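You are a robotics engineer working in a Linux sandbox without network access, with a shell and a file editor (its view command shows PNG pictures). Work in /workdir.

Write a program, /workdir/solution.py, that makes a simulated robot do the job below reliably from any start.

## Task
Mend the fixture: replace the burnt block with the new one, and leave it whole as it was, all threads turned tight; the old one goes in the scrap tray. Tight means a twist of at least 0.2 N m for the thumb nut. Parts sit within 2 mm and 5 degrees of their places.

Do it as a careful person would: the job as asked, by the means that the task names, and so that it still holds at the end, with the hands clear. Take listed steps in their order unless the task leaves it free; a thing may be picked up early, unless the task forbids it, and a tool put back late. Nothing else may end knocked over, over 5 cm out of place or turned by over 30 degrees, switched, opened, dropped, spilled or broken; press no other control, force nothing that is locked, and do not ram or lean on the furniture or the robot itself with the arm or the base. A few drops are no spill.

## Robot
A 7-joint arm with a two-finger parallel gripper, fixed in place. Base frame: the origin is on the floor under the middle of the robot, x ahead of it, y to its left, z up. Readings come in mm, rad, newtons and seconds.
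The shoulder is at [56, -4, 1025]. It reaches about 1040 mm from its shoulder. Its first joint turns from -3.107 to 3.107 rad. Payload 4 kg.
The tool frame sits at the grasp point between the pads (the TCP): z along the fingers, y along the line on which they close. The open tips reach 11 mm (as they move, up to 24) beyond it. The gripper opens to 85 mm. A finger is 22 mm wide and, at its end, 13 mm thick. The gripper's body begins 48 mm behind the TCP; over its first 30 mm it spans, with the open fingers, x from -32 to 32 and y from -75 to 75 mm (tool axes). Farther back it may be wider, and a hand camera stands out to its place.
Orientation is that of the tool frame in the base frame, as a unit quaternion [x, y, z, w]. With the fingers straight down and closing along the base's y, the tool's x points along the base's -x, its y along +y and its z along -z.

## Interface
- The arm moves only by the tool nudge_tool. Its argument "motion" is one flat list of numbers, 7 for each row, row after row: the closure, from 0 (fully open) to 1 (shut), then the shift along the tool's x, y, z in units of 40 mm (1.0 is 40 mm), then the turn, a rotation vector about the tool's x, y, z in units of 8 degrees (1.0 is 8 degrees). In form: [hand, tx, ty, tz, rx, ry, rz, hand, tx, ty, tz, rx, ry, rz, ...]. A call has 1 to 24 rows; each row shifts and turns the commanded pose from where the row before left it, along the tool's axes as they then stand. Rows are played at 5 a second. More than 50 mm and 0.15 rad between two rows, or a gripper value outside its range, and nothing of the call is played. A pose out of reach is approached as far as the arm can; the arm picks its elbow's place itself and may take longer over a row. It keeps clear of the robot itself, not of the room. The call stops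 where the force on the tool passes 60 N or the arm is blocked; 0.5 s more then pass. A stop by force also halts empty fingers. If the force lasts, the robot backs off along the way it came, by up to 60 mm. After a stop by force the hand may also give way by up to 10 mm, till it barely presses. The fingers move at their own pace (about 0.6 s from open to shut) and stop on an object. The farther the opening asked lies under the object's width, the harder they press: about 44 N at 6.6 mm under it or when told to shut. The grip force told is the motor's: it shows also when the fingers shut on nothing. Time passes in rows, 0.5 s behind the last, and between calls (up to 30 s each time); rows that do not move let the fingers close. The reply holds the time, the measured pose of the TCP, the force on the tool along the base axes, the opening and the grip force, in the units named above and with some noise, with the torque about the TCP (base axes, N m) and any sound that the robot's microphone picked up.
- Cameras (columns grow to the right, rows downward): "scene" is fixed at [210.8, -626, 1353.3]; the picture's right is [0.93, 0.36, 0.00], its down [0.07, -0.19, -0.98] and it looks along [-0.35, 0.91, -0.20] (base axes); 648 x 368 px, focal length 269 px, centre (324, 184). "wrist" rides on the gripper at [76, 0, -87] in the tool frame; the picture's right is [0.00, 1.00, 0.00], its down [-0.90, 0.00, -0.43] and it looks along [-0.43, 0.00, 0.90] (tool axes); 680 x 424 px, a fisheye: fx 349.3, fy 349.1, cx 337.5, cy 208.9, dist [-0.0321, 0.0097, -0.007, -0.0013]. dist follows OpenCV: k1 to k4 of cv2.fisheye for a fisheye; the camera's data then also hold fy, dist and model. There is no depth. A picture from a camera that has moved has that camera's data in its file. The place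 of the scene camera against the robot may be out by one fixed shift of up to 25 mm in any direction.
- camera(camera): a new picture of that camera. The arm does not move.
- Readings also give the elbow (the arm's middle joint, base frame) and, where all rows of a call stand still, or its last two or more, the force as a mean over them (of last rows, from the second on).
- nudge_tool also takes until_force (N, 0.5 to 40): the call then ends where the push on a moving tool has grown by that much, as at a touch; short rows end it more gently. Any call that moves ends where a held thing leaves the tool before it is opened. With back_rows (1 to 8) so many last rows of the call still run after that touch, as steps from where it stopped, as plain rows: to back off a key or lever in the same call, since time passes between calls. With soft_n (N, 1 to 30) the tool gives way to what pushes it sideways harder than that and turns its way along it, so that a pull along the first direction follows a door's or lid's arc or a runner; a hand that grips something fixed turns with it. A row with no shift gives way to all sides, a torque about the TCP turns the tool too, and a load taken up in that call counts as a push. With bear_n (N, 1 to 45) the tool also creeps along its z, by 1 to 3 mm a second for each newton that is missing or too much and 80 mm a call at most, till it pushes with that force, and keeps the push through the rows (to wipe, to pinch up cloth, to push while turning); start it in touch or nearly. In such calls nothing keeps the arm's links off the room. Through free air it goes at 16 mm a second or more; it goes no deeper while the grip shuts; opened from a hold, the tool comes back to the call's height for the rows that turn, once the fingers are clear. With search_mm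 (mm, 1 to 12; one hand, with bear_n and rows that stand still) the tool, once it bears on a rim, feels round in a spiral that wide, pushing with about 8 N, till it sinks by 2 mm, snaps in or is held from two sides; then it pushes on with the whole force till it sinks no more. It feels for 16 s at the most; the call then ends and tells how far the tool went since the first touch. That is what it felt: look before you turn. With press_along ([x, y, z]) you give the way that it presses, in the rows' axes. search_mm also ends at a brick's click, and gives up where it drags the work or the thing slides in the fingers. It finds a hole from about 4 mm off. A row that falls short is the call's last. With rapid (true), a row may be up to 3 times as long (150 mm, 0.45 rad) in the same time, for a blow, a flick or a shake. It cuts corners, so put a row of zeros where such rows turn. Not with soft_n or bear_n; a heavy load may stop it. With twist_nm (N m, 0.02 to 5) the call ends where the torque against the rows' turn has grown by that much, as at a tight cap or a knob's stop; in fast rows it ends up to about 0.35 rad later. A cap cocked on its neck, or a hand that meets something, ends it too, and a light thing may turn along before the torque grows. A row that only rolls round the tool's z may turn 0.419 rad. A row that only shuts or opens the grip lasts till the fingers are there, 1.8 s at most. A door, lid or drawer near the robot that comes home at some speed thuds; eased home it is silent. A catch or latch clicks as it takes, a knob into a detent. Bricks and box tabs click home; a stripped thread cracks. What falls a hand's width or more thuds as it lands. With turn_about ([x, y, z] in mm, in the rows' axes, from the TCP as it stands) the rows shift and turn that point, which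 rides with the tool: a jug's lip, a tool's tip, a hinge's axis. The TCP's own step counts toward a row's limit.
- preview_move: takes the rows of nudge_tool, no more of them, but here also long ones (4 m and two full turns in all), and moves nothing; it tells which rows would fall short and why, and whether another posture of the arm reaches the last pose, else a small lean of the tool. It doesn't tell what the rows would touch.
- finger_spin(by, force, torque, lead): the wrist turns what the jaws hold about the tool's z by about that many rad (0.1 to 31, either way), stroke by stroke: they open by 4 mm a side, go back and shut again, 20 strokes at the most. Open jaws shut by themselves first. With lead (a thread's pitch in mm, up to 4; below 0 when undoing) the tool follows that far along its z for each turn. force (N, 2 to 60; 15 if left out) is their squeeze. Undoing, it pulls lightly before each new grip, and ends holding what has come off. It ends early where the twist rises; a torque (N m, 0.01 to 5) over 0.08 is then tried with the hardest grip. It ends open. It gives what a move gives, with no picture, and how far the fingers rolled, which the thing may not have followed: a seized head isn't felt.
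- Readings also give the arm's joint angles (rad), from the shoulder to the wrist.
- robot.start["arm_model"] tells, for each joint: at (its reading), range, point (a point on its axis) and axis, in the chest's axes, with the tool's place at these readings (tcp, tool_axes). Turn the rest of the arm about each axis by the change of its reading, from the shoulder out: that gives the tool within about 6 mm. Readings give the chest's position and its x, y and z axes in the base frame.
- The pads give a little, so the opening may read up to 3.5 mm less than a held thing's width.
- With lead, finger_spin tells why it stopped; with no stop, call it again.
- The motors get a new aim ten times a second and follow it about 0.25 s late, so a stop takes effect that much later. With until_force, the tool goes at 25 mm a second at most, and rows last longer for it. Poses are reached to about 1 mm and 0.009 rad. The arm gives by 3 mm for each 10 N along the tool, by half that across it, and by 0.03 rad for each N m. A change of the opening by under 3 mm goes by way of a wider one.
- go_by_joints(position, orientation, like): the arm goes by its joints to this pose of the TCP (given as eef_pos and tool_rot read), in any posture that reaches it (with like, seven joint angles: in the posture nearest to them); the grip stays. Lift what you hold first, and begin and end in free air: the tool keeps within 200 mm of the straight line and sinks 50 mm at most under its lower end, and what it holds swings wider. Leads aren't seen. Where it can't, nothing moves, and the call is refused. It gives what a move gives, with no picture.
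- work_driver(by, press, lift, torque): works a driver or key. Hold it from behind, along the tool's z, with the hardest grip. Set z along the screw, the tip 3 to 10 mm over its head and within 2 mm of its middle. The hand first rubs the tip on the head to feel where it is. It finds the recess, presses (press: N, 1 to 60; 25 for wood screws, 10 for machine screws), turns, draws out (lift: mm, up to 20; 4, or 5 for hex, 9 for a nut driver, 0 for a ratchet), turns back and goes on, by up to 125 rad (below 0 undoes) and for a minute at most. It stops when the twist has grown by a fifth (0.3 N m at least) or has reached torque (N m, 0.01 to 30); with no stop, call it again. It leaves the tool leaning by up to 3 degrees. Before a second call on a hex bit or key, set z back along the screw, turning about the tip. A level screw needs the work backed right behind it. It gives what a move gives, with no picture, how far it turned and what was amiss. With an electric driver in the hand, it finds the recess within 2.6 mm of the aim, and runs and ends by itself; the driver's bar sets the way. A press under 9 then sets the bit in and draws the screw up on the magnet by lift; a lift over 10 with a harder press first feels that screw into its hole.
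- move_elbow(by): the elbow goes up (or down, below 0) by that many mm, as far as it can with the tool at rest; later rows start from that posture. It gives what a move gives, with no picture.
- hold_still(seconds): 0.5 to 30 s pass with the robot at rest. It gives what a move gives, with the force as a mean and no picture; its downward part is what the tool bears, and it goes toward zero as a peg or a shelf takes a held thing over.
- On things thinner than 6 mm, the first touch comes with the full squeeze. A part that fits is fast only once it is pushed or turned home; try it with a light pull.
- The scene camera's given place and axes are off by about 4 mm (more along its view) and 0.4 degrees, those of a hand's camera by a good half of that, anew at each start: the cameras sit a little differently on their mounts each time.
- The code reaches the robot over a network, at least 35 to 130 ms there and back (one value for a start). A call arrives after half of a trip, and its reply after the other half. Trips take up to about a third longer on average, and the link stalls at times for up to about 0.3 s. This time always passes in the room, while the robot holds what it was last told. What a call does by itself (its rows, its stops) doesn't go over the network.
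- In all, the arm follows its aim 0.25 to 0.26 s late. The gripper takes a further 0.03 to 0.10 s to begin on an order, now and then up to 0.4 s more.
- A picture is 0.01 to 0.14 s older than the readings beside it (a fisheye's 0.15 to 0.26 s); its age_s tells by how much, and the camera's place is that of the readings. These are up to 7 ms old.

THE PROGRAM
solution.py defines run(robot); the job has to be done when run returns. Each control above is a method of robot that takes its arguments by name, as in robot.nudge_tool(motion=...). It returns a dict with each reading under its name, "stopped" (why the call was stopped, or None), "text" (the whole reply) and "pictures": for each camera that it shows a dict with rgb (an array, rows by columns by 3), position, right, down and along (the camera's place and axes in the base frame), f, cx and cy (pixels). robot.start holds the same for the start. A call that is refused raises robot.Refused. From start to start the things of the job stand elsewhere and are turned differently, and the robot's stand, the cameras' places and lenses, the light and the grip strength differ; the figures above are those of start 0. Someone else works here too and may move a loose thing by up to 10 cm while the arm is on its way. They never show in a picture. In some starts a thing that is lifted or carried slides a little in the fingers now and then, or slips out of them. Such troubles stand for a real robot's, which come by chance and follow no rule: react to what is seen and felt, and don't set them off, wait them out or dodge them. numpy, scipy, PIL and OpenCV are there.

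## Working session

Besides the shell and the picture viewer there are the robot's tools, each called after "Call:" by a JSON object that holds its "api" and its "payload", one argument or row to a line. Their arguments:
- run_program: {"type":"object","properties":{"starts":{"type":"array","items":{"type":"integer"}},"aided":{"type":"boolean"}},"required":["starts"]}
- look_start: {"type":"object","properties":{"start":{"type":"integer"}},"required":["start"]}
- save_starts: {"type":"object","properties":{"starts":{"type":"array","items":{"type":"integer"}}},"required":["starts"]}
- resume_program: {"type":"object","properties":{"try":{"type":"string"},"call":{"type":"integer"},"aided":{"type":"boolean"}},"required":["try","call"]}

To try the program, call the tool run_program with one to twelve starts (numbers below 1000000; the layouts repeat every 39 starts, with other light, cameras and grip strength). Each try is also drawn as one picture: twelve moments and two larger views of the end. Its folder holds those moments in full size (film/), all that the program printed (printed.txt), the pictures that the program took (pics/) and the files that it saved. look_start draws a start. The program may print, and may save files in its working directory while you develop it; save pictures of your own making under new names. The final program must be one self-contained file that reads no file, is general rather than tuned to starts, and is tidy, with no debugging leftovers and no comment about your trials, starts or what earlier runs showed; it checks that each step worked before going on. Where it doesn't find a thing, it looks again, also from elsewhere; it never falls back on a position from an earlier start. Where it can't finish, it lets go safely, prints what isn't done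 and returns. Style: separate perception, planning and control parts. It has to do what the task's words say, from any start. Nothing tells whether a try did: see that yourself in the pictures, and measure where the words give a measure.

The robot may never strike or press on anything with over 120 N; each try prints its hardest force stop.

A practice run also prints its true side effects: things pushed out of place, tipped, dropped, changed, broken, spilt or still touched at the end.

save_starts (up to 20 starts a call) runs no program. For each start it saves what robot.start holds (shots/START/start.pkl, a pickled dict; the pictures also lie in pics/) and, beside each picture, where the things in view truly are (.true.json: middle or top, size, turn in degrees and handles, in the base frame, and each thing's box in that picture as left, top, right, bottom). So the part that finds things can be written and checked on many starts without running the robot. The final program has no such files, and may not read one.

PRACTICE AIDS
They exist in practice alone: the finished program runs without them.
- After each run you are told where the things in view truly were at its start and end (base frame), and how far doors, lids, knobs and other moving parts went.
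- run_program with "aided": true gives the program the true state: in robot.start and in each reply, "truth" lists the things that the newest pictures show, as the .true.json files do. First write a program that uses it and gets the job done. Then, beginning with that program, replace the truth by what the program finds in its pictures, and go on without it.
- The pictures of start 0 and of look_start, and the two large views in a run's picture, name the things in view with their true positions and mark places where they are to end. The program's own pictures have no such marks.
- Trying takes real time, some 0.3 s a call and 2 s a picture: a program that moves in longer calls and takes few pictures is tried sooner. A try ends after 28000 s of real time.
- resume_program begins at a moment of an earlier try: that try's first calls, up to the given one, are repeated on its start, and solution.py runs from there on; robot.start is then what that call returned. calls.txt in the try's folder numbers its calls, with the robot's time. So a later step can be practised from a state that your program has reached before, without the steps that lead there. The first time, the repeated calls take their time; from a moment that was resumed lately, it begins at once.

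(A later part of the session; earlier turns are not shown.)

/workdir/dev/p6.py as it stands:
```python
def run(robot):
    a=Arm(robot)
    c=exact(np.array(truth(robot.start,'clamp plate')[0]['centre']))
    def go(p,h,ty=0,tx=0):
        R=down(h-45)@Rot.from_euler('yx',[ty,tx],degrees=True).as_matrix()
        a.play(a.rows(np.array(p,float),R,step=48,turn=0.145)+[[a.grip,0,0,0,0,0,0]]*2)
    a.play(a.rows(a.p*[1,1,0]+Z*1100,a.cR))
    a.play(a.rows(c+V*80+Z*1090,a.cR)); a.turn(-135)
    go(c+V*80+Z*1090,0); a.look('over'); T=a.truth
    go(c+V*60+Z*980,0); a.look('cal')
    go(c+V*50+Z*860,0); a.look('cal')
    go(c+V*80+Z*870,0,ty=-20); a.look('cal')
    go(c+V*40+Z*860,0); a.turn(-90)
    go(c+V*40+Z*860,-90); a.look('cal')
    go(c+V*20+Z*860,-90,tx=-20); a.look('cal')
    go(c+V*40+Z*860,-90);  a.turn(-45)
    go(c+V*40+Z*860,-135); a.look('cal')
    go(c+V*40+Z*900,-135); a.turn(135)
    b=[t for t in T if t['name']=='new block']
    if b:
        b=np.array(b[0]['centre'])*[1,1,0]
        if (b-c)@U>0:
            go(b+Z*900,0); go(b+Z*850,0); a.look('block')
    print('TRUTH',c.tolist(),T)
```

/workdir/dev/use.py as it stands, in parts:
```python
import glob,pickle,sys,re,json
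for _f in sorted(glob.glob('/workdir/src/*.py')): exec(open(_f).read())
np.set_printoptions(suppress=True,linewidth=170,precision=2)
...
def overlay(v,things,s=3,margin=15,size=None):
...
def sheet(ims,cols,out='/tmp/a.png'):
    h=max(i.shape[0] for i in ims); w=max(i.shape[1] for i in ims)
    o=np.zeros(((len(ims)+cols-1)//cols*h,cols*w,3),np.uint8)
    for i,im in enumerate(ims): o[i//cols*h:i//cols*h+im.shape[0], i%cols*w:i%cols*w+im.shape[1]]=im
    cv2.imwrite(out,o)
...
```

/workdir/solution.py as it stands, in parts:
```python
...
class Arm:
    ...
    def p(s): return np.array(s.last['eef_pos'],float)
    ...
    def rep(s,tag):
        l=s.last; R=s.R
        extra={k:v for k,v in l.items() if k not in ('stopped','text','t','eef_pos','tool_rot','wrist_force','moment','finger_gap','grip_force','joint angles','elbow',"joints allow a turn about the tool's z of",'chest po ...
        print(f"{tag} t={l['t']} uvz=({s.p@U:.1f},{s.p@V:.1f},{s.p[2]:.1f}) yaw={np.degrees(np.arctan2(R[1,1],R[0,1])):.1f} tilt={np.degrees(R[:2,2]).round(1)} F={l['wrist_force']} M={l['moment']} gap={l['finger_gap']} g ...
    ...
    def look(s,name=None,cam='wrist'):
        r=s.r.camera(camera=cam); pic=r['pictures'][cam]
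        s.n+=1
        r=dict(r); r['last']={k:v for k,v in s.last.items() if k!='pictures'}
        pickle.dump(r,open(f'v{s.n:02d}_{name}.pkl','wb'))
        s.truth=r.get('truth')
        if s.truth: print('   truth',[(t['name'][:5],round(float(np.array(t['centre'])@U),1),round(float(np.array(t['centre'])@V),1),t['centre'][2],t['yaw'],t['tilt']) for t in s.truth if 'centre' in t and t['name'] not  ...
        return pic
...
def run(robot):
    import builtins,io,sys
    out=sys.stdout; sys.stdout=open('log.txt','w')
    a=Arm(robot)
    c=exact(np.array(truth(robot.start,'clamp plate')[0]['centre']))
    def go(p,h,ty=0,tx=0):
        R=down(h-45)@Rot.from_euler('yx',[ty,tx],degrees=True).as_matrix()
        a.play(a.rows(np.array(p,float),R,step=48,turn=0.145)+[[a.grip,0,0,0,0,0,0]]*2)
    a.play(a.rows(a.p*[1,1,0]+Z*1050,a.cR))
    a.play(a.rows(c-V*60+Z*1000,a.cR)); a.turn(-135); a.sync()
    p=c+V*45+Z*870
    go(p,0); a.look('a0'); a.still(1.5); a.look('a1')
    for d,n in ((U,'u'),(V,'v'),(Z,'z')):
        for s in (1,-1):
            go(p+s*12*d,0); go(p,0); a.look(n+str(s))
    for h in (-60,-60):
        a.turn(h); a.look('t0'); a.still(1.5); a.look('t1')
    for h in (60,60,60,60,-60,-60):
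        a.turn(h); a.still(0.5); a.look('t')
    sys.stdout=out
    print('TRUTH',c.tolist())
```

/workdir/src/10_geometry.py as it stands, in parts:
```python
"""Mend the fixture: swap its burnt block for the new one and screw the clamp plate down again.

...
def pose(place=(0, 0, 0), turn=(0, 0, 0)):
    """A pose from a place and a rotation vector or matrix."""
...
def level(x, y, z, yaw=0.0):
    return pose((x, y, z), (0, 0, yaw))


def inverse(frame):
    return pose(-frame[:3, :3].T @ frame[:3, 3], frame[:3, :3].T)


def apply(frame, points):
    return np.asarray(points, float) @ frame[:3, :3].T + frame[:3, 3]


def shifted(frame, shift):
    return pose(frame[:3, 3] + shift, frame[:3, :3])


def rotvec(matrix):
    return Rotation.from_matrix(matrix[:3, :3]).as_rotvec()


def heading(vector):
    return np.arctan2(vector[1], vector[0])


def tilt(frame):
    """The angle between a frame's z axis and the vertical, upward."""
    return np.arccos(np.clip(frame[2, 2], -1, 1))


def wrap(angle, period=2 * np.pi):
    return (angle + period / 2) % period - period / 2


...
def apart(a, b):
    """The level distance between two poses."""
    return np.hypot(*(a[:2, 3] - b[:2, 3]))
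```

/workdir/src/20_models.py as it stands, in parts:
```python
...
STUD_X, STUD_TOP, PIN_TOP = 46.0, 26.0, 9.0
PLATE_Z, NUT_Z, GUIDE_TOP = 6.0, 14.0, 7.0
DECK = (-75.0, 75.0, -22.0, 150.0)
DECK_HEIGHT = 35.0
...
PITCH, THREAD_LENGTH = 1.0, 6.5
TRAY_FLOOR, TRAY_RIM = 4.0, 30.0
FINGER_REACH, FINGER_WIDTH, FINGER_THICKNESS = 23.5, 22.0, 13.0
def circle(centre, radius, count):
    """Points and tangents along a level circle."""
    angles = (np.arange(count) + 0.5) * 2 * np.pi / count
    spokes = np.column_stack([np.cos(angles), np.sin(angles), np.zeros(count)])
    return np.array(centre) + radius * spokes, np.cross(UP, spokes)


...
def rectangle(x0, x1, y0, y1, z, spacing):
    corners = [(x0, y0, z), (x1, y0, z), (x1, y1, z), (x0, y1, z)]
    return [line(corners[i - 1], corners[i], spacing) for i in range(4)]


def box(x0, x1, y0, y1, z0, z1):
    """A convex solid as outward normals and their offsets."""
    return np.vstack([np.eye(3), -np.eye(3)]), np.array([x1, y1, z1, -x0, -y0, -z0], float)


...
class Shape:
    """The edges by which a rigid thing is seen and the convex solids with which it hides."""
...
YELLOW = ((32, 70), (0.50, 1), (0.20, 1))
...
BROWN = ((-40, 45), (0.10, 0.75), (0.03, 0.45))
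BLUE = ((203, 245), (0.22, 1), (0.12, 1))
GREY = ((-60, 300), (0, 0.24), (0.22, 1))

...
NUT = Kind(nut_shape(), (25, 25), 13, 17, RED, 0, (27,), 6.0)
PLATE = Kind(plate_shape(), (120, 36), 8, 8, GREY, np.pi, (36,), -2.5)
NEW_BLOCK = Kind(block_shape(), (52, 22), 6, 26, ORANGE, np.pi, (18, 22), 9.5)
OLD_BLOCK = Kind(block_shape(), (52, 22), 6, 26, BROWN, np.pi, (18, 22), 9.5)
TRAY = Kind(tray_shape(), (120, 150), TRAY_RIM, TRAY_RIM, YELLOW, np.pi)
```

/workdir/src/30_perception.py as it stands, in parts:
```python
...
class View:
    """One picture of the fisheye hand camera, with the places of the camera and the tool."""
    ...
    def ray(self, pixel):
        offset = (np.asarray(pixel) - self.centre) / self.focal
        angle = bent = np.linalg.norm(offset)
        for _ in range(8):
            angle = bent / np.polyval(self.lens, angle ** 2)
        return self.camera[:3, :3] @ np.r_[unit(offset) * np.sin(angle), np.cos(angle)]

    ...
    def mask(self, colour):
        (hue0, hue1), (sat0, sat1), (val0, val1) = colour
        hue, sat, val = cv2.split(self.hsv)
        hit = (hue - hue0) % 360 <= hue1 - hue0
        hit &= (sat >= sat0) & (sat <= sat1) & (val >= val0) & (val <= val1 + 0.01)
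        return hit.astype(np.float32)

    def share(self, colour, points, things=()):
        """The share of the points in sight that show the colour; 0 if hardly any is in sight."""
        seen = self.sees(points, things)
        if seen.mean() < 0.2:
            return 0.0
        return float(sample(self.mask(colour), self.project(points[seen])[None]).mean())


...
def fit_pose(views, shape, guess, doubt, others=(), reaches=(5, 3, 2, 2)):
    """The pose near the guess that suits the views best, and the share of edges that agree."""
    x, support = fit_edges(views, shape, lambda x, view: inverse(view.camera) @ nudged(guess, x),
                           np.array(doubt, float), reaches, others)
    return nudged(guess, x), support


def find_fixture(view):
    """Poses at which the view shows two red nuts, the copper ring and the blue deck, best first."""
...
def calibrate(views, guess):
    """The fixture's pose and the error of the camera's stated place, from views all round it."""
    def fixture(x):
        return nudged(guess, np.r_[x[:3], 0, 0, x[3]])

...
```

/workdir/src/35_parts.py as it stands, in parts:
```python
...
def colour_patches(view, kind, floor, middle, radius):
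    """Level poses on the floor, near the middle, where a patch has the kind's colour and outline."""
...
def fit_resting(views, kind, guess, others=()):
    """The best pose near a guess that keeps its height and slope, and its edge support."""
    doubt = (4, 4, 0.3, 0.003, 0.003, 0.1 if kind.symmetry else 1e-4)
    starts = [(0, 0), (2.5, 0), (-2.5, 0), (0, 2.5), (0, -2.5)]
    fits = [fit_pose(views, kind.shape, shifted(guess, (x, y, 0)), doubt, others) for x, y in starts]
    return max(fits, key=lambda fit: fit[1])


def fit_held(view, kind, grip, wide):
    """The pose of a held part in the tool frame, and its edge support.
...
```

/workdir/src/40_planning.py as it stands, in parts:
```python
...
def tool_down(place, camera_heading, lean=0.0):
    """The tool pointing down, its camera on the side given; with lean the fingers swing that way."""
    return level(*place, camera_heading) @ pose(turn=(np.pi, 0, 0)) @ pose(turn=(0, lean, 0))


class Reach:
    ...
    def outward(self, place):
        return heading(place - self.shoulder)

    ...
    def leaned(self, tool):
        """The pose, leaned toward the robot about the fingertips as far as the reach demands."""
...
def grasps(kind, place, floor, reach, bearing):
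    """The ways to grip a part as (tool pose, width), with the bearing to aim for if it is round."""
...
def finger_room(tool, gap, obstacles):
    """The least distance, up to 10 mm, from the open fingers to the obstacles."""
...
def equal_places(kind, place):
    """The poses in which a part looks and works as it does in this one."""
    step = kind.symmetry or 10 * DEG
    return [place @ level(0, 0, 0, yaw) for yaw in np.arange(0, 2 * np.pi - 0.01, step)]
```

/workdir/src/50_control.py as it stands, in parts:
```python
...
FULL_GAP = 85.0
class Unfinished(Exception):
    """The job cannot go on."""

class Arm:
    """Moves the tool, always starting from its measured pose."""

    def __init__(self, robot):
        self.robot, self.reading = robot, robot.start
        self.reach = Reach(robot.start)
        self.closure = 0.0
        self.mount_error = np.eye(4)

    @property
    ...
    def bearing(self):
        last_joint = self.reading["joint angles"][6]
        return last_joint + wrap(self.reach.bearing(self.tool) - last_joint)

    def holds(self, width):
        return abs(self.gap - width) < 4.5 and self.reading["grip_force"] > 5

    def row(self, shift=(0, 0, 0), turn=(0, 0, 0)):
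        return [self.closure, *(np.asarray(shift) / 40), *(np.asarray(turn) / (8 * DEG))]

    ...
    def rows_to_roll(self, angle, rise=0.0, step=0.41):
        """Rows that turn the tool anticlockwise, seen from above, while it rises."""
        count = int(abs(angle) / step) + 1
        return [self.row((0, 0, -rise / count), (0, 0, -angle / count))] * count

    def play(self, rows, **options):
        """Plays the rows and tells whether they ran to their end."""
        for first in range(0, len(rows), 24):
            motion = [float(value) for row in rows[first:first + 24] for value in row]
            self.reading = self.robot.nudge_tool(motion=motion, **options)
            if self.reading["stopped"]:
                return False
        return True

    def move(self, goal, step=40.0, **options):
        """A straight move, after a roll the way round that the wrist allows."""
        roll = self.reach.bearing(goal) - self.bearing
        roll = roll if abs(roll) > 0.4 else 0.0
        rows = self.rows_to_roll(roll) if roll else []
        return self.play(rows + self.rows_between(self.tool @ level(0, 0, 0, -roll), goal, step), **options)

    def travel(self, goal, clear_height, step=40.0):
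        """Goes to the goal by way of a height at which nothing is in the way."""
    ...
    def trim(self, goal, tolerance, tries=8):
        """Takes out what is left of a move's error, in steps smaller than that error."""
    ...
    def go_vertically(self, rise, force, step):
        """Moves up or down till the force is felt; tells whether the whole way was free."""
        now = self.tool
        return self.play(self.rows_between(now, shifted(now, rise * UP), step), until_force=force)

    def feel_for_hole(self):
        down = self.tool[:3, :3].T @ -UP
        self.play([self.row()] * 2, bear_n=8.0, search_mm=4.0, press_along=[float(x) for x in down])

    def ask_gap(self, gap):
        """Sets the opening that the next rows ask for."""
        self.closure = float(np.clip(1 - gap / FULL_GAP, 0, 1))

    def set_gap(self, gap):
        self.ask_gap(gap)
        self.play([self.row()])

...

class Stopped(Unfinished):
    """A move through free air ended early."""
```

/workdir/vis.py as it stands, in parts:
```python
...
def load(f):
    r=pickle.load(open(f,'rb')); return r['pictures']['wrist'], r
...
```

```bash
cd /workdir && python3 - <<'E'
s=open('src/50_control.py').read()
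s=s.replace('''            if self.reading["stopped"]:
                return False''','''            if self.reading["stopped"] or "out of reach" in self.reading["text"]:
                return False''')
s=s.replace('''class Stopped(Unfinished):
    """A move through free air ended early."""


''','')
s=s.replace('''class Arm:
    """Moves''','''class Stopped(Unfinished):
    """A move ended early or a step did not work out; it may be tried again."""


class Arm:
    """Moves''')
open('src/50_control.py','w').write(s)
s=open('src/30_perception.py').read()
s=s.replace('''BLUE = (''','''BLUE = (''')
open('src/30_perception.py','w').write(s)
s=open('src/20_models.py').read()
s=s.replace('''GREY = (''','''TEAL = ((130, 203), (0.15, 1), (0.10, 1))
GREY = (''')
open('src/20_models.py','w').write(s)
E
cat > src/60_job.py <<'E'
# ----------------------------------------------------------------------------------------------
# The job
# ----------------------------------------------------------------------------------------------

GOOD_FIT = 0.55
TRIES = 6
SEAT_TWIST, FINAL_TWIST, TIGHT = 0.18, 0.40, 0.28


class Part:
    def __init__(self, name, kind, place=None):
        self.name, self.kind, self.place = name, kind, place


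class Job:
    def __init__(self, robot):
        self.arm = Arm(robot)
        self.reach = self.arm.reach
        self.fixture = None
        self.nuts = {-1: Part("left thumb nut", NUT), 1: Part("right thumb nut", NUT)}
        self.plate = Part("clamp plate", PLATE)
        self.old_block = Part("burnt block", OLD_BLOCK)
        self.new_block = Part("new block", NEW_BLOCK)
        self.tray = Part("scrap tray", TRAY)
        self.held, self.grip, self.width = None, None, 0.0

    def steps(self):
        """The steps of the job in their order, each with what it achieves."""
        steps = [("find the fixture, the new block and the tray", self.survey)]
        steps += [(f"take off the {nut.name}", lambda s=side: self.take_nut_off(s)) for side, nut in self.nuts.items()]
        steps += [("take off the clamp plate", lambda: self.put(self.plate, self.on_fixture(0, 50, GUIDE_TOP))),
                  ("put the burnt block in the scrap tray", self.scrap),
                  ("put the new block on its pins", lambda: self.put(self.new_block, self.fixture, PIN_TOP)),
                  ("put the clamp plate back", lambda: self.put(self.plate, self.on_fixture(0, 0, PLATE_Z),
                                                                STUD_TOP - PLATE_Z))]
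        steps += [(f"screw on the {nut.name}", lambda s=side: self.put_nut_on(s)) for side, nut in self.nuts.items()]
        steps += [(f"tighten the {nut.name}", lambda s=side: self.tighten(s)) for side, nut in self.nuts.items()]
        return steps + [("confirm that all parts are in their places", self.inspect)]

    # Places

    def on_fixture(self, x, y, z):
        return self.fixture @ pose((x, y, z))

    def nut_seat(self, side, rise=0.0):
        return self.on_fixture(side * STUD_X, 0, NUT_Z + rise)

    @property
    def deck(self):
        return self.fixture[2, 3]

    def over_deck(self, place):
        x, y, _ = apply(inverse(self.fixture), place[:3, 3])
        return DECK[0] < x < DECK[1] and DECK[2] < y < DECK[3]

    def floor_under(self, place):
        return self.deck if self.over_deck(place) else self.deck - DECK_HEIGHT

    def clear_height(self):
        """The tool's height at which the fingers and what they hold pass over the fixture."""
        below = FINGER_REACH if self.held is None else max(FINGER_REACH, self.grip[2, 3])
        return self.deck + NUT_Z + NUT.top + 5 + below

    def things(self, but=None):
        """The shapes that are known to lie about, with their poses."""
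        parts = [*self.nuts.values(), self.plate, self.old_block, self.new_block]
        things = [(p.kind.shape, p.place) for p in parts if p not in (but, self.held) and p.place is not None]
        things.append((Shape([], [box(*DECK, -DECK_HEIGHT, 0)]), self.fixture))
        if self.tray.place is not None:
            walls = [box(x - 2, x + 2, -75, 75, 0, TRAY_RIM) for x in (-58, 58)]
            walls += [box(-60, 60, y - 2, y + 2, 0, TRAY_RIM) for y in (-73, 73)]
            things.append((Shape([], walls), self.tray.place))
        return things

    # Looking

    def look_at(self, point, bearing, height, back=30.0, lean=0.0):
        """A view of the point from above, the tool so far over it and back from it."""
        way = self.reach.outward(point) + bearing
        place = point + height * UP - back * np.array([np.cos(way), np.sin(way), 0])
        self.arm.travel(self.reach.leaned(tool_down(place, way, lean)), self.clear_height())
        return self.arm.look()

    def look_outward(self, azimuth, radius, height):
        place = np.r_[self.reach.shoulder[:2] + radius * np.array([np.cos(azimuth), np.sin(azimuth)]), height]
        now = self.arm.tool
        if now[2, 3] < height - 5:
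            self.arm.move(self.reach.leaned(shifted(now, (height - now[2, 3]) * UP)))
        goal = tool_down(place, azimuth, 32 * DEG)
        for _ in range(4):
            swing = wrap(azimuth - self.reach.outward(self.arm.tool[:3, 3]))
            back = swing - np.clip(swing, -60 * DEG, 60 * DEG)
            self.arm.move(level(*self.reach.shoulder, -back) @ shifted(goal, -self.reach.shoulder))
            if back == 0:
                break
        return self.arm.look()

    def search_fixture(self):
        """Looks round from high up till two views from different places agree on the fixture."""
        height = max(self.arm.tool[2, 3], self.reach.shoulder[2] + 75)
        view = self.arm.look()
        found = find_fixture(view)
        rows, columns = np.nonzero(view.mask(BLUE) * (view.hsv[..., 1] > 0.35))
        if found:
            hint = found[0][:3, 3]
        elif len(rows) > 200:
            hint = view.camera[:3, 3] + 450 * view.ray((np.median(columns), np.median(rows)))
        else:
            hint = self.arm.tool[:3, 3]
        for radius in (430, 330, 530):
            for offset in (0, 35, -35, 70, -70, 105, -105):
                azimuth = np.clip(self.reach.outward(hint) + offset * DEG, -140 * DEG, 140 * DEG)
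                for first in find_fixture(self.look_outward(azimuth, radius, height)):
                    azimuth = self.reach.outward(first[:3, 3]) - 10 * DEG
                    view = self.look_outward(azimuth, radius + 20, height)
                    for second in find_fixture(view):
                        if np.linalg.norm(first[:3, 3] - second[:3, 3]) < 12:
                            return second, view
        raise Unfinished("the fixture was not found")

    def survey(self):
        self.fixture, overview = self.search_fixture()
        for _ in range(3):
            middle = apply(self.fixture, (0, 50, 0))
            views = [self.look_at(middle, bearing * DEG, height, back, lean * DEG) for bearing, height, back, lean in
                     ((0, 170, 30, 0), (-110, 90, 5, 0), (0, 90, 0, 0), (0, 80, 60, 25), (80, 80, 35, 25), (80, 90, 5, 0))]
            self.fixture, self.arm.mount_error, support = calibrate(views, self.fixture)
            note("calibrated", support, self.fixture[:3, 3], heading(self.fixture[:3, 0]) / DEG, self.arm.mount_error[:3, 3], rotvec(self.arm.mount_error) / DEG)
            if support > 0.8:
                break
        else:
            raise Unfinished("the fixture could not be measured")
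        for side, nut in self.nuts.items():
            nut.place = self.nut_seat(side)
        self.plate.place, self.old_block.place = self.on_fixture(0, 0, PLATE_Z), self.fixture
        overview.camera = overview.stated @ self.arm.mount_error
        for part in (self.tray, self.new_block):
            part.place = self.spot(part, overview, self.fixture[:3, 3], 520)
            if part.place is None:
                self.search(part)

    def spot(self, part, view, middle, radius):
        """The pose at which the view shows the part lying within the radius, or None."""
        kind, others, found = part.kind, self.things(but=part), []
        floors = {self.deck - DECK_HEIGHT, self.deck}
        if kind is TRAY:
            patches = colour_patches(view, kind, min(floors), middle, radius)
            inner = np.vstack([edge[0] for edge in rectangle(-48, 48, -62, 62, TRAY_RIM, 8)])
            return next((p for p in patches if view.share(YELLOW, apply(p, inner)) > 0.9), None)
        if part.place is not None:
            found.append(fit_resting([view], kind, part.place, others))
            if found[0][1] > 0.8:
                note("spot", part.name, "as expected", found[0][1], self.describe(found[0][0]))
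                return found[0][0]
        for floor in floors:
            for patch in colour_patches(view, kind, floor, middle, radius):
                if self.plausible(part, patch, view):
                    found.append(fit_resting([view], kind, patch, others))
        note("spot", part.name, [(round(s, 2), self.describe(p)) for p, s in found])
        place, support = max(found, key=lambda fit: fit[1], default=(None, 0))
        return place if support > GOOD_FIT else None

    def plausible(self, part, place, view):
        """Whether a patch lies on the deck or the bench, and is not the part's twin."""
        if abs(self.floor_under(place) - place[2, 3]) > 1:
            return False
        if any(twin is not part and twin.kind is part.kind and twin.place is not None and apart(twin.place, place) < 15
               for twin in self.nuts.values()):
            return False
        around = apply(place, circle((0, 0, 0), max(part.kind.outline) / 2 + 12, 24)[0])
        return self.over_deck(place) or view.share(TEAL, around) > 0.3

    def search(self, part):
        """Looks for a part from over its last place, then from all round the fixture."""
        middle = apply(self.fixture, (0, 50, 0))
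        looks = [(middle, bearing * DEG, 160, 20, 35 * DEG) for bearing in (-90, 0, 90)]
        looks += [(middle, bearing * DEG, 200, 0, 0) for bearing in (0, -100)]
        if part.place is not None:
            looks = [(np.r_[part.place[:2, 3], self.deck], 0, 110, 40, 10 * DEG)] + looks
        for look in looks:
            view = self.look_at(*look)
            place = self.spot(part, view, look[0], 520)
            if place is not None:
                part.place = place
                return
        raise Unfinished(f"the {part.name} was not found")

    def describe(self, place):  # dev
        local = inverse(self.fixture) @ place  # dev
        return f"({local[0, 3]:.1f},{local[1, 3]:.1f},{local[2, 3]:.1f} yaw {heading(local[:3, 0]) / DEG:.1f} tilt {min(tilt(local), np.pi - tilt(local)) / DEG:.1f})"  # dev

    # Picking and placing

    def plan_grasp(self, part):
        """The grip with room for the fingers that asks the least of the wrist."""
        others = self.things(but=part)

        def cost(way):
            tool, width = way
            turn = abs(self.reach.bearing(tool) - self.arm.bearing)
            return -min(finger_room(tool, width + 11, others), 4) + 0.2 * turn + 1.5 * (width != part.kind.widths[0])

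        return min(grasps(part.kind, part.place, self.floor_under(part.place), self.reach, 0.0), key=cost)

    def pick(self, part):
        """Finds the part from just above it, grips it and lifts it."""
        arm = self.arm
        for _ in range(TRIES):
            tool, width = self.plan_grasp(part)
            arm.ask_gap(width + 11)
            over = max(part.place[2, 3] + part.kind.top + 10 + FINGER_REACH, self.clear_height())
            arm.travel(self.reach.leaned(shifted(tool, (over - tool[2, 3]) * UP)), self.clear_height())
            expected, place = part.place, self.spot(part, arm.look(), part.place[:3, 3], 130)
            if place is None:
                self.search(part)
                continue
            part.place = place
            if apart(place, expected) < 4:
                break
        else:
            raise Unfinished(f"the {part.name} could not be made out from near by")
        tool, width = self.plan_grasp(part)
        above = part.place[2, 3] + part.kind.top + 4 + FINGER_REACH - tool[2, 3]
        arm.travel(shifted(tool, above * UP), arm.tool[2, 3])
        arm.trim(shifted(tool, above * UP), 0.7)
        if not arm.move(tool, 4, until_force=6):
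            raise Stopped(f"the fingers met something beside the {part.name}")
        arm.trim(tool, 0.5, 4)
        arm.set_gap(width - 9)
        note("pick", part.name, self.describe(arm.tool), arm.gap, arm.reading["grip_force"])
        if not arm.holds(width):
            raise Stopped(f"the {part.name} is not between the fingers")
        self.take(part, width)
        if not arm.go_vertically(part.kind.top + 14 if part is self.plate else 12, 20, 4):
            raise Stopped(f"the {part.name} did not come up")

    def take(self, part, width):
        """Notes that the fingers have the part, which they have brought to their middle."""
        grip = inverse(self.arm.tool) @ part.place
        grip[1, 3] = 0
        self.held, self.grip, self.width = part, grip, width

    def check_grip(self):
        """Measures how the part lies in the fingers."""
        view = self.arm.look()
        if not self.arm.holds(self.width):
            raise Stopped(f"the {self.held.name} left the fingers")
        grip, support = fit_held(view, self.held.kind, self.grip, wide=False)
        note("grip", self.held.name, support, (inverse(self.grip) @ grip)[:3, 3], rotvec(inverse(self.grip) @ grip) / DEG)
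        if support < 0.7:
            grip, support = fit_held(view, self.held.kind, self.grip, wide=True)
            note("grip wide", support, (inverse(self.grip) @ grip)[:3, 3], rotvec(inverse(self.grip) @ grip) / DEG)
        moved = np.linalg.norm(grip[:3, 3] - self.grip[:3, 3]) + 20 * np.linalg.norm(rotvec(inverse(self.grip) @ grip))
        self.grip = grip
        return moved

    def tool_for(self, place):
        """The tool pose that brings the held part to the place, with the least turn of the wrist."""
        tools = [equal @ inverse(self.grip) for equal in equal_places(self.held.kind, place)]
        tools = [tool for tool in tools if abs(self.reach.bearing(tool)) < BEARING_LIMIT]
        return min(tools, key=lambda tool: abs(self.reach.bearing(tool) - self.arm.bearing))

    def set_down(self, place, entry):
        """Lowers the held part to the place; entry is how far above it the pins or studs begin."""
        arm = self.arm
        hover = shifted(place, (entry + 2.5) * UP)
        for _ in range(3):
            arm.travel(self.reach.leaned(self.tool_for(hover)), self.clear_height(), 25)
            if self.check_grip() < 1.5:
                break
        tool = self.reach.leaned(self.tool_for(hover))
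        arm.trim(tool, 0.3 if entry else 1.0)

        def height():
            return (arm.tool @ self.grip)[2, 3] - place[2, 3]

        note("hover", self.describe(arm.tool @ self.grip))
        arm.go_vertically(-height() - 3, 5, 1.5)
        note("lowered", self.describe(arm.tool @ self.grip), arm.reading["wrist_force"])
        if entry and height() > 2 and arm.holds(self.width):
            arm.feel_for_hole()
            note("felt", self.describe(arm.tool @ self.grip), arm.reading["text"])
            arm.go_vertically(-height() - 3, 5, 1.5)
            note("lowered", self.describe(arm.tool @ self.grip), arm.reading["wrist_force"])
        if not arm.holds(self.width) or height() > 2:
            raise Stopped(f"the {self.held.name} did not go down")

    def release(self):
        """Opens the fingers a little and notes where the part was left."""
        part, self.held = self.held, None
        part.place = self.arm.tool @ self.grip
        self.arm.set_gap(self.width + 9)

    def withdraw(self):
        now = self.arm.tool
        if now[2, 3] < self.clear_height():
            self.arm.move(self.reach.leaned(shifted(now, (self.clear_height() - now[2, 3]) * UP)), 15)

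    def recover(self):
        """After a step that failed: notes whether the part is still held, and backs off upward."""
        self.arm.reading = self.arm.robot.hold_still(seconds=0.5)
        if self.held is not None and not self.arm.holds(self.width):
            fallen = self.arm.tool @ self.grip
            self.held.place = level(*fallen[:2, 3], self.floor_under(fallen), heading(fallen[:3, 0]))
            self.held = None
        if self.held is None:
            self.arm.set_gap(max(self.arm.gap, self.width + 9))
        self.withdraw()

    def put(self, part, place, entry=0.0):
        """Brings a part to a place and sees that it lies there; after a mishap it begins anew."""
        for _ in range(TRIES):
            try:
                if self.held is not part:
                    self.pick(part)
                self.set_down(place, entry)
                self.release()
                self.withdraw()
                part.place = level(*part.place[:2, 3], place[2, 3], heading(part.place[:3, 0]))
                seen = self.spot(part, self.arm.look(), place[:3, 3], 130)
                if seen is not None and apart(seen, place) < (1.8 if entry else 6):
                    part.place = seen
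                    return
            except Stopped as mishap:
                note("MISHAP", mishap, self.arm.reading["text"])
                self.recover()
        raise Unfinished(f"the {part.name} could not be put in its place")

    def scrap(self):
        """Lays the burnt block in the tray, wherever that stands by then."""
        for _ in range(TRIES):
            try:
                if self.held is not self.old_block:
                    self.pick(self.old_block)
                for _ in range(3):
                    inside = shifted(self.tray.place, TRAY_FLOOR * UP)
                    self.look_for_tray()
                    if apart(inside, self.tray.place) < 15:
                        break
                inside = level(*self.tray.place[:2, 3], inside[2, 3], heading((self.arm.tool @ self.grip)[:3, 0]))
                self.set_down(inside, 0.0)
                self.release()
                self.withdraw()
                self.old_block.place = level(*self.old_block.place[:2, 3], inside[2, 3], heading(inside[:3, 0]))
                seen = self.spot(self.old_block, self.arm.look(), inside[:3, 3], 130)
                if seen is not None and apart(seen, inside) < 30:
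                    self.old_block.place = seen
                    return
            except Stopped as mishap:
                note("MISHAP", mishap, self.arm.reading["text"])
                self.recover()
        raise Unfinished("the burnt block could not be laid in the tray")

    def look_for_tray(self):
        middle = np.r_[self.tray.place[:2, 3], self.deck]
        view = self.look_at(middle, self.arm.bearing, self.clear_height() - self.deck + 25, 55, 0)
        place = self.spot(self.tray, view, middle, 220)
        note("tray", place is not None and self.describe(place))
        if place is None:
            self.search(self.tray)
        else:
            self.tray.place = place

    # The thumb nuts

    def grip_nut(self, side, rise, bearing):
        """Shuts the fingers on a nut on its stud, true to the stud's axis."""
        arm, point = self.arm, self.nut_seat(side, rise + NUT.tips + FINGER_REACH)[:3, 3]
        tool = self.reach.leaned(tool_down(point, self.reach.outward(point) + bearing))
        width = NUT.widths[0]
        arm.ask_gap(width + 7.5)
        if apart(arm.tool, tool) > 4 or arm.tool[2, 3] > tool[2, 3] + 8:
            above = shifted(tool, (NUT.top - NUT.tips + 5) * UP)
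            arm.travel(above, self.clear_height())
            arm.trim(above, 0.8)
            if not arm.move(tool, 4, until_force=6):
                raise Stopped("the fingers met something beside the nut")
        else:
            arm.play([arm.row()] + arm.rows_to_roll(self.reach.bearing(tool) - arm.bearing) + [arm.row()])
        arm.trim(tool, 0.6, 4)
        arm.set_gap(0)
        if not arm.holds(width):
            raise Stopped(f"the {self.nuts[side].name} is not between the fingers")

    def turn_nut(self, angle, step=0.41, press=0.0, **options):
        """Turns the gripped nut, following its thread; returns the angle made and whether that was all."""
        before = self.arm.bearing
        rows = [self.arm.row((0, 0, press))] if press else []
        whole = self.arm.play(rows + self.arm.rows_to_roll(angle, angle / (2 * np.pi) * PITCH, step), **options)
        note("turn", round((self.arm.bearing - before) / DEG), whole, self.describe(self.arm.tool), self.arm.reading["wrist_force"], self.arm.reading["moment"], self.arm.reading["grip_force"])
        return self.arm.bearing - before, whole

    def take_nut_off(self, side):
        nut, rise = self.nuts[side], 0.0
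        for _ in range(20):
            self.grip_nut(side, rise, -SWEEP)
            turned, _ = self.turn_nut(2 * SWEEP)
            rise = min(rise + turned / (2 * np.pi) * PITCH, THREAD_LENGTH)
            if rise < THREAD_LENGTH - 0.3:
                continue
            nut.place = self.nut_seat(side, rise)
            self.take(nut, NUT.widths[0])
            if self.arm.go_vertically(4, 4, 1):
                return self.put(nut, self.on_fixture(side * 36, 88, 0))
            note("still on", self.arm.reading["text"])
            self.held = None
        raise Unfinished(f"the {nut.name} does not come off")

    def put_nut_on(self, side):
        nut, arm = self.nuts[side], self.arm
        self.put(nut, self.nut_seat(side, THREAD_LENGTH), STUD_TOP - NUT_Z - THREAD_LENGTH)
        rise = THREAD_LENGTH
        for stroke in range(16):
            self.grip_nut(side, rise, SWEEP)
            turned, whole = self.turn_nut(-2 * SWEEP, press=1.5 if stroke < 2 else 0, twist_nm=SEAT_TWIST)
            rise = max(rise + turned / (2 * np.pi) * PITCH, 0)
            if not whole and rise < 1.5:
                nut.place = self.nut_seat(side)
                arm.set_gap(NUT.widths[0] + 7.5)
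                return
        raise Unfinished(f"the {nut.name} does not run down its thread")

    def tighten(self, side):
        """Turns the nut on slowly till the wrist reads a good deal more than the twist asked for."""
        arm, good = self.arm, 0
        for _ in range(8):
            self.grip_nut(side, 0.0, 45 * DEG)
            turned, _ = self.turn_nut(-90 * DEG, 2.5 * DEG, twist_nm=FINAL_TWIST)
            good = good + 1 if abs(arm.reading["moment"][2]) > TIGHT else 0
            if good >= 2:
                arm.set_gap(NUT.widths[0] + 7.5)
                return
        raise Unfinished(f"the {self.nuts[side].name} does not get tight")

    def inspect(self):
        """Sees from above that the plate and the nuts are down and the new block is under them."""
        self.withdraw()
        self.arm.ask_gap(FULL_GAP)
        view = self.look_at(self.fixture[:3, 3], 0, 110, 20)
        for part in (*self.nuts.values(), self.plate):
            seen, support = fit_pose([view], part.kind.shape, part.place, (2, 2, 2, 0.01, 0.01, 0.02), self.things(part))
            note("final", part.name, support, self.describe(seen))
        self.look_at(self.fixture[:3, 3], 0, 170, 60)

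    def let_go(self):
        """Sets down whatever is held where the hand is, and takes the hand away."""
        arm = self.arm
        if self.held is not None and arm.holds(self.width):
            arm.go_vertically(self.deck - DECK_HEIGHT - 3 - (arm.tool @ self.grip)[2, 3], 4, 2)
        self.held = None
        arm.set_gap(min(arm.gap + 9, FULL_GAP))
        if self.fixture is not None:
            self.withdraw()


def run(robot):
    job = Job(robot)
    steps = job.steps()
    for index, (_, step) in enumerate(steps):
        note("STEP", steps[index][0], job.arm.reading["t"])
        try:
            step()
        except (Unfinished, robot.Refused) as trouble:
            job.let_go()
            print(f"Stopped: {trouble}. Not done: {'; '.join(name for name, _ in steps[index:])}.")
            return
    print("The fixture is mended.")
E
cat > dev/harness.py <<'E'


# ---- development harness
import pickle as _pickle
_LOG = None
def note(*a):
    def f(x):
        if isinstance(x, np.ndarray): return np.array2string(x, precision=2, suppress_small=True)
        if isinstance(x, float): return f"{x:.2f}"
        return str(x).replace("\n", " | ").split("| joint angles")[0] if isinstance(x, str) else str(x)
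    if _LOG: print(f"[{_LOG.n}]", *map(f, a), file=_LOG.txt, flush=True)
class _Tap:
    def __init__(s, robot):
        s.r = robot; s.start = robot.start; s.Refused = robot.Refused; s.n = 0
        s.txt = open("notes.txt", "w"); s.f = open("log.pkl", "wb"); s.keep("start", {}, robot.start)
    def keep(s, name, k, r):
        r = dict(r)
        if r.get("pictures"):
            r["pictures"] = {c: {**p, "rgb": cv2.imencode(".png", p["rgb"])[1]} for c, p in r["pictures"].items()}
        _pickle.dump((name, k, r), s.f); s.f.flush()
    def __getattr__(s, name):
        def call(**k):
            r = getattr(s.r, name)(**k); s.n += 1; s.keep(name, k, r)
            odd = [x for x in r if x not in _USUAL and not x.startswith("stopped in")]
            if odd: note("KEYS", {x: r[x] for x in odd})
            if r.get("stopped") and "as much as was asked" not in r["stopped"] and "amount asked" not in r["stopped"]: note("STOPPED", r["stopped"])
            return r
        return call
_USUAL = {'stopped','text','t','eef_pos','tool_rot','wrist_force','mean force','moment','finger_gap','grip_force','joint angles','elbow',"joints allow a turn about the tool's z of",'chest position','chest axes','truth','pictures','taken'}
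_run = run
def run(robot):
    global _LOG
    _LOG = _Tap(robot)
    _run(_LOG)
E
cat > build.py <<'E'
import sys,glob,re
src=''.join(open(f).read() for f in sorted(glob.glob('/workdir/src/*.py')))
if 'final' in sys.argv:
    lines=[l for l in src.split('\n') if not re.match(r'\s*note\(',l) and not l.endswith('# dev')]
    src=re.sub(r'\n\n\n+(    )',r'\n\n\1','\n'.join(lines))
else:
    src+=open('/workdir/dev/harness.py').read()
    for extra in sys.argv[1:]: src+=open(extra).read()
compile(src,'solution.py','exec'); open('/workdir/solution.py','w').write(src); print(len(src.split('\n')),'lines')
E
python3 build.py
```

```text
1146 lines
```

Call:
{"api": "run_program", "payload": {
  "starts": [35,50,42,40]
}}

```text
start 35: the program ran to its end; ended at 195 s after 123 calls; force stops 0; side effects: none; picture: runs/012_start35/film.png
truly, at the start (base frame, mm): new block middle [439.0, 417.0, 763.0], turned -139.0 degrees; clamp plate middle [278.0, 462.0, 795.0], turned -45.0 degrees; thumb nut middle [245.0, 494.0, 807.0], turned -45.0 degrees; thumb nut middle [310.0, 429.0, 807.0], turned -45.0 degrees; burnt block middle [278.0, 462.0, 798.0], turned -45.0 degrees; scrap tray top [559.0, 300.0, 754.0], turned -16.0 degrees; leaflet middle [70.0, 788.0, 883.0], turned -32.0 degrees
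truly, at the end (base frame, mm): new block middle [439.0, 417.0, 763.0], turned -139.0 degrees; clamp plate middle [278.0, 462.0, 795.0], turned -45.0 degrees; thumb nut middle [316.0, 550.0, 793.0], turned -140.0 degrees; thumb nut middle [310.0, 429.0, 807.0], turned -45.0 degrees; burnt block middle [278.0, 462.0, 798.0], turned -45.0 degrees; scrap tray top [559.0, 300.0, 754.0], turned -16.0 degrees; leaflet middle [70.0, 788.0, 883.0], turned -32.0 degrees; scrap tray middle [559.0, 300.0, 765.0], turned -16.0 degrees
Stopped: the left thumb nut could not be put in its place. Not done: take off the left thumb nut; take off the right thumb nut; take off the clamp plate; put the burnt block in the scrap tray; put the new block on its pins; put the clamp plate back; screw on the left thumb nut; screw on the right thumb nut; tighten the left thumb nut; tighten the right thumb nut; confirm that all parts are in their places.

start 50: the program ran to its end; ended at 250 s after 161 calls; force stops 0; side effects: none; picture: runs/012_start50/film.png
truly, at the start (base frame, mm): new block middle [413.0, 580.0, 763.0], turned -36.0 degrees; clamp plate middle [243.0, 639.0, 795.0], turned -45.0 degrees; thumb nut middle [210.0, 671.0, 807.0], turned -45.0 degrees; thumb nut middle [275.0, 606.0, 807.0], turned -45.0 degrees; burnt block middle [243.0, 639.0, 798.0], turned -45.0 degrees; scrap tray top [486.0, 464.0, 754.0], turned -42.0 degrees; scrap tray middle [486.0, 464.0, 765.0], turned -42.0 degrees
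truly, at the end (base frame, mm): new block middle [413.0, 580.0, 763.0], turned -36.0 degrees; clamp plate middle [242.0, 638.0, 795.0], turned -45.0 degrees; thumb nut middle [283.0, 728.0, 793.0], turned -132.0 degrees; thumb nut middle [275.0, 606.0, 807.0], turned -45.0 degrees; burnt block middle [242.0, 638.0, 798.0], turned -45.0 degrees; scrap tray top [486.0, 464.0, 754.0], turned -42.0 degrees; scrap tray middle [486.0, 464.0, 765.0], turned -42.0 degrees; leaflet middle [-31.0, 1034.0, 883.0], turned -38.0 degrees
Stopped: the left thumb nut could not be put in its place. Not done: take off the left thumb nut; take off the right thumb nut; take off the clamp plate; put the burnt block in the scrap tray; put the new block on its pins; put the clamp plate back; screw on the left thumb nut; screw on the right thumb nut; tighten the left thumb nut; tighten the right thumb nut; confirm that all parts are in their places.

start 42: the program ran to its end; ended at 241 s after 166 calls; force stops 0; side effects: none; picture: runs/012_start42/film.png
truly, at the start (base frame, mm): new block middle [500.0, 404.0, 763.0], turned -20.0 degrees; clamp plate middle [313.0, 497.0, 795.0], turned -45.0 degrees; thumb nut middle [281.0, 530.0, 807.0], turned -45.0 degrees; thumb nut middle [346.0, 465.0, 807.0], turned -45.0 degrees; burnt block middle [313.0, 497.0, 798.0], turned -45.0 degrees; scrap tray top [633.0, 339.0, 754.0], turned -33.0 degrees
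truly, at the end (base frame, mm): new block middle [500.0, 404.0, 763.0], turned -20.0 degrees; clamp plate middle [313.0, 497.0, 795.0], turned -45.0 degrees; thumb nut middle [351.0, 587.0, 793.0], turned -142.0 degrees; thumb nut middle [346.0, 465.0, 807.0], turned -45.0 degrees; burnt block middle [313.0, 497.0, 798.0], turned -45.0 degrees; scrap tray top [633.0, 339.0, 754.0], turned -33.0 degrees; scrap tray middle [633.0, 339.0, 765.0], turned -33.0 degrees; leaflet middle [86.0, 869.0, 883.0], turned -35.0 degrees
Stopped: the left thumb nut could not be put in its place. Not done: take off the left thumb nut; take off the right thumb nut; take off the clamp plate; put the burnt block in the scrap tray; put the new block on its pins; put the clamp plate back; screw on the left thumb nut; screw on the right thumb nut; tighten the left thumb nut; tighten the right thumb nut; confirm that all parts are in their places.

start 40: the program ran to its end; ended at 289 s after 174 calls; force stops 1, the hardest at 63 N; side effects: none; picture: runs/012_start40/film.png
truly, at the start (base frame, mm): new block middle [384.0, 529.0, 763.0], turned -113.0 degrees; clamp plate middle [207.0, 532.0, 795.0], turned -45.0 degrees; thumb nut middle [175.0, 565.0, 807.0], turned -45.0 degrees; thumb nut middle [240.0, 500.0, 807.0], turned -45.0 degrees; burnt block middle [207.0, 532.0, 798.0], turned -45.0 degrees; scrap tray top [442.0, 359.0, 754.0], turned -71.0 degrees; scrap tray middle [442.0, 359.0, 765.0], turned -71.0 degrees
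truly, at the end (base frame, mm): new block middle [384.0, 529.0, 763.0], turned -113.0 degrees; clamp plate middle [207.0, 532.0, 795.0], turned -45.0 degrees; thumb nut middle [248.0, 624.0, 793.0], turned -142.0 degrees; thumb nut middle [240.0, 500.0, 807.0], turned -45.0 degrees; burnt block middle [207.0, 532.0, 798.0], turned -45.0 degrees; scrap tray top [442.0, 359.0, 754.0], turned -71.0 degrees; scrap tray middle [442.0, 359.0, 765.0], turned -71.0 degrees; leaflet middle [8.0, 870.0, 883.0], turned -35.0 degrees
Stopped: the left thumb nut could not be put in its place. Not done: take off the left thumb nut; take off the right thumb nut; take off the clamp plate; put the burnt block in the scrap tray; put the new block on its pins; put the clamp plate back; screw on the left thumb nut; screw on the right thumb nut; tighten the left thumb nut; tighten the right thumb nut; confirm that all parts are in their places.
```

```bash
cd /workdir && cut -c1-260 runs/012_start35/notes.txt | head -50; grep -n -B3 -A3 STOPPED runs/012_start40/notes.txt | cut -c1-260 | head -30; grep -h "calibrated" runs/012*/notes.txt
```

```text
[0] STEP find the fixture, the new block and the tray 0.00
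[32] calibrated 0.99 [277.38 461.38 784.75] -45.06 [ 0.97 -0.89  1.86] [-0.05 -0.02 -0.14]
[32] spot new block [(0.93, '(145.5,83.0,-35.0 yaw 85.5 tilt 0.0)'), (0.44, '(394.9,73.1,-35.0 yaw 119.0 tilt 0.0)'), (0.57, '(317.2,163.9,-35.0 yaw -152.0 tilt 0.0)'), (0.47, '(264.3,130.8,-35.0 yaw -151.0 tilt 0.0)')]
[32] STEP take off the left thumb nut 33.70
[39] turn 270 True (-46.1,0.4,44.7 yaw -110.3 tilt 0.5) [1.8, 0.9, -0.5] [-0.01, -0.19, 0.01] 47.50
[43] turn 270 True (-46.0,0.0,45.8 yaw -110.2 tilt 0.4) [0.8, 0.4, -0.7] [0.04, -0.17, 0.01] 47.80
[47] turn 270 True (-46.0,0.3,45.9 yaw -110.2 tilt 0.6) [2.2, 0.6, -0.3] [0.11, -0.16, 0.04] 47.60
[51] turn 270 True (-46.1,-0.0,47.5 yaw -110.5 tilt 0.1) [-0.4, -0.4, -0.5] [0.2, -0.05, 0.02] 47.90
[58] turn 270 True (-46.1,0.7,47.5 yaw -110.3 tilt 0.3) [1.2, 0.2, 0.1] [0.05, -0.21, -0.05] 47.90
[61] turn 270 True (-46.0,0.0,48.2 yaw -110.3 tilt 0.3) [-0.4, 1.9, -3.6] [0.11, -0.16, 0.06] 47.70
[64] turn 270 True (-45.9,0.6,49.7 yaw -110.7 tilt 0.2) [-1.2, -1.1, -0.3] [0.06, -0.13, 0.03] 48.00
[68] turn 270 True (-45.8,0.6,49.8 yaw -110.5 tilt 0.2) [-1.7, -0.1, -0.7] [-0.06, 0.04, -0.06] 47.90
[71] turn 270 True (-45.7,1.1,51.3 yaw -110.6 tilt 0.3) [-1.0, -0.5, -0.8] [0.01, -0.02, -0.01] 47.80
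[77] grip left thumb nut 0.68 [0.3  0.19 1.21] [-0.16  0.1   0.  ]
[77] grip wide 0.81 [-0.39 -1.62  3.25] [-1.78  0.55  0.01]
[80] grip left thumb nut 0.74 [-0.12 -0.52  0.16] [-0.39  0.17  0.  ]
[81] hover (-36.0,87.8,3.4 yaw -0.1 tilt 0.3)
[82] lowered (-35.7,87.5,3.4 yaw -0.1 tilt 0.3) [-0.5, -0.8, 0.5]
[82] MISHAP the left thumb nut did not go down t: 152.3 | eef_pos: [316.2, 549.6, 815.6] | tool_rot: [-0.21, 0.977, 0.006, 0.016] | wrist_force: [-0.5, -0.8, 0.5] | moment: [-0.06, 0.01, -0.01] | finger_gap: 26.0 | grip_force: 47.2 
[87] grip left thumb nut 0.76 [-0.03  0.16  0.02] [-0.47  0.1   0.  ]
[88] hover (-36.4,87.7,3.4 yaw 0.0 tilt 0.2)
[89] lowered (-36.2,87.6,3.5 yaw 0.0 tilt 0.2) [-0.1, -1.5, 0.8]
[89] MISHAP the left thumb nut did not go down t: 159.1 | eef_pos: [315.5, 549.7, 815.7] | tool_rot: [-0.211, 0.977, 0.007, 0.022] | wrist_force: [-0.1, -1.5, 0.8] | moment: [-0.05, 0.02, -0.02] | finger_gap: 26.0 | grip_force: 47.7 
[94] grip left thumb nut 0.79 [-0.03  0.1   0.26] [-0.33  0.07  0.  ]
[94] hover (-36.6,87.1,3.4 yaw 0.0 tilt 0.4)
[95] lowered (-36.6,87.0,3.5 yaw 0.0 tilt 0.4) [0.2, 0.2, 0.5]
[95] MISHAP the left thumb nut did not go down t: 164.9 | eef_pos: [314.8, 549.5, 815.4] | tool_rot: [-0.211, 0.977, 0.007, 0.022] | wrist_force: [0.2, 0.2, 0.5] | moment: [-0.03, 0.02, 0.0] | finger_gap: 26.0 | grip_force: 48.1 
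[100] grip left thumb nut 0.77 [-0.15 -0.13  0.09] [-0.75  0.2   0.01]
[102] hover (-36.0,88.4,3.4 yaw 0.3 tilt 0.1)
[103] lowered (-35.5,88.3,3.5 yaw 0.3 tilt 0.1) [0.3, -0.5, 1.9]
[103] MISHAP the left thumb nut did not go down t: 172.5 | eef_pos: [316.2, 549.2, 815.4] | tool_rot: [-0.213, 0.976, 0.012, 0.032] | wrist_force: [0.3, -0.5, 1.9] | moment: [-0.03, -0.01, -0.04] | finger_gap: 26.0 | grip_force: 48.0 
[108] grip left thumb nut 0.82 [ 0.11 -0.17 -0.07] [-0.72  0.45  0.01]
[110] hover (-37.0,87.6,3.2 yaw -0.1 tilt 0.3)
[111] lowered (-35.8,87.7,3.3 yaw -0.1 tilt 0.4) [-0.2, 0.1, 0.6]
[111] MISHAP the left thumb nut did not go down t: 180.1 | eef_pos: [315.3, 549.3, 815.3] | tool_rot: [-0.21, 0.977, 0.009, 0.037] | wrist_force: [-0.2, 0.1, 0.6] | moment: [-0.02, 0.03, 0.01] | finger_gap: 26.0 | grip_force: 48.1 
[116] grip left thumb nut 0.80 [-0.02  0.14  0.24] [-0.31  0.11  0.  ]
[117] hover (-35.4,88.7,3.4 yaw 0.3 tilt 0.2)
[118] lowered (-35.7,88.0,3.3 yaw 0.3 tilt 0.2) [0.3, -1.2, 1.6]
[118] MISHAP the left thumb nut did not go down t: 186.8 | eef_pos: [315.3, 549.0, 815.0] | tool_rot: [-0.213, 0.976, 0.014, 0.041] | wrist_force: [0.3, -1.2, 1.6] | moment: [-0.03, -0.03, -0.02] | finger_gap: 26.0 | grip_force: 47.6 
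45-[146] grip wide 0.65 [ 0.36  0.2  -0.04] [-0.02  0.18  0.  ]
46-[154] hover (-36.4,88.5,7.7 yaw -9.8 tilt 0.3)
47-[155] KEYS {'stops so far': '1, the hardest at 63 N'}
48:[155] STOPPED stopped in row 4: the force on the tool passed its limit at 63 N (the readings are from after the stop); the commanded pose is now the measured one
49-[155] lowered (-36.6,90.1,8.1 yaw -9.9 tilt 0.5) [-0.4, -2.4, 3.2]
50-[155] MISHAP the left thumb nut did not go down t: 263.4 | eef_pos: [246.9, 623.1, 815.5] | tool_rot: [-0.204, 0.979, 0.012, 0.028] | wrist_force: [-0.4, -2.4, 3.2] | moment: [0.03, 0.03, 0.01] | finger_gap: 26.1 | grip_force: 48.2 
51-[156] KEYS {'stops so far': '1, the hardest at 63 N'}
[32] calibrated 0.99 [277.38 461.38 784.75] -45.06 [ 0.97 -0.89  1.86] [-0.05 -0.02 -0.14]
[33] calibrated 0.99 [207.54 533.31 784.43] -45.03 [-1.21  1.78  1.22] [-0.07  0.11  0.18]
[32] calibrated 0.99 [312.53 497.32 785.33] -45.05 [ 2.64 -2.78 -0.45] [-0.29 -0.04  0.16]
[31] calibrated 0.98 [242.94 638.36 784.97] -45.39 [-2.59 -0.36  1.37] [-0.17  0.19  0.26]
```

```bash
cd /workdir && cat >> dev/use.py <<'E'
def readlog(run):
    out=[]; f=open(f'/workdir/runs/{run}/log.pkl','rb')
    while True:
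        try: out.append(pickle.load(f))
        except Exception: return out
def pic_of(r):
    p=dict(r['pictures']['wrist']); p['rgb']=cv2.imdecode(p['rgb'],1); return p
def calib_of(run):
    l=[x for x in open(f'/workdir/runs/{run}/notes.txt') if 'calibrated' in x][-1]
    a=[float(x) for x in re.findall(r'-?\d+\.\d*',l.split('calibrated')[1])]
    return level(*a[1:4],a[4]*DEG),pose(a[5:8],np.array(a[8:11])*DEG)
def views_of(run):
    L=readlog(run); F,E=calib_of(run); out={}
    for i,(n,k,r) in enumerate(L):
        if n=='camera':
            l=next(x[2] for x in L[i::-1] if 'eef_pos' in x[2])
            out[i]=View(pic_of(r),pose(l['eef_pos'],Rotation.from_quat(l['tool_rot']).as_matrix()),l['finger_gap'],E); out[i].gap=l['finger_gap']
    return F,out
E
cat > /tmp/t.py <<'E'
exec(open('/workdir/dev/use.py').read())
ims=[]
for run in ('012_start35','012_start42'):
    F,V=views_of(run); k=sorted(V); print(k)
    for i in k[5:7]+k[9:11]:
        v=V[i]
        if v.gap>50: pl=F@pose((46,0,14))
        else: pl=v.tool@pose((0,0,29.6),(np.pi,0,0))
        ims.append(overlay(v,[(NUT.shape,pl)],s=4,margin=12))
sheet(ims,4)
E
python3 /tmp/t.py
```

```text
[2, 7, 11, 15, 18, 21, 25, 29, 32, 77, 80, 87, 94, 100, 108, 116]
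[2, 7, 10, 14, 18, 21, 25, 29, 32, 78, 82, 96, 110, 124, 138, 152]
```

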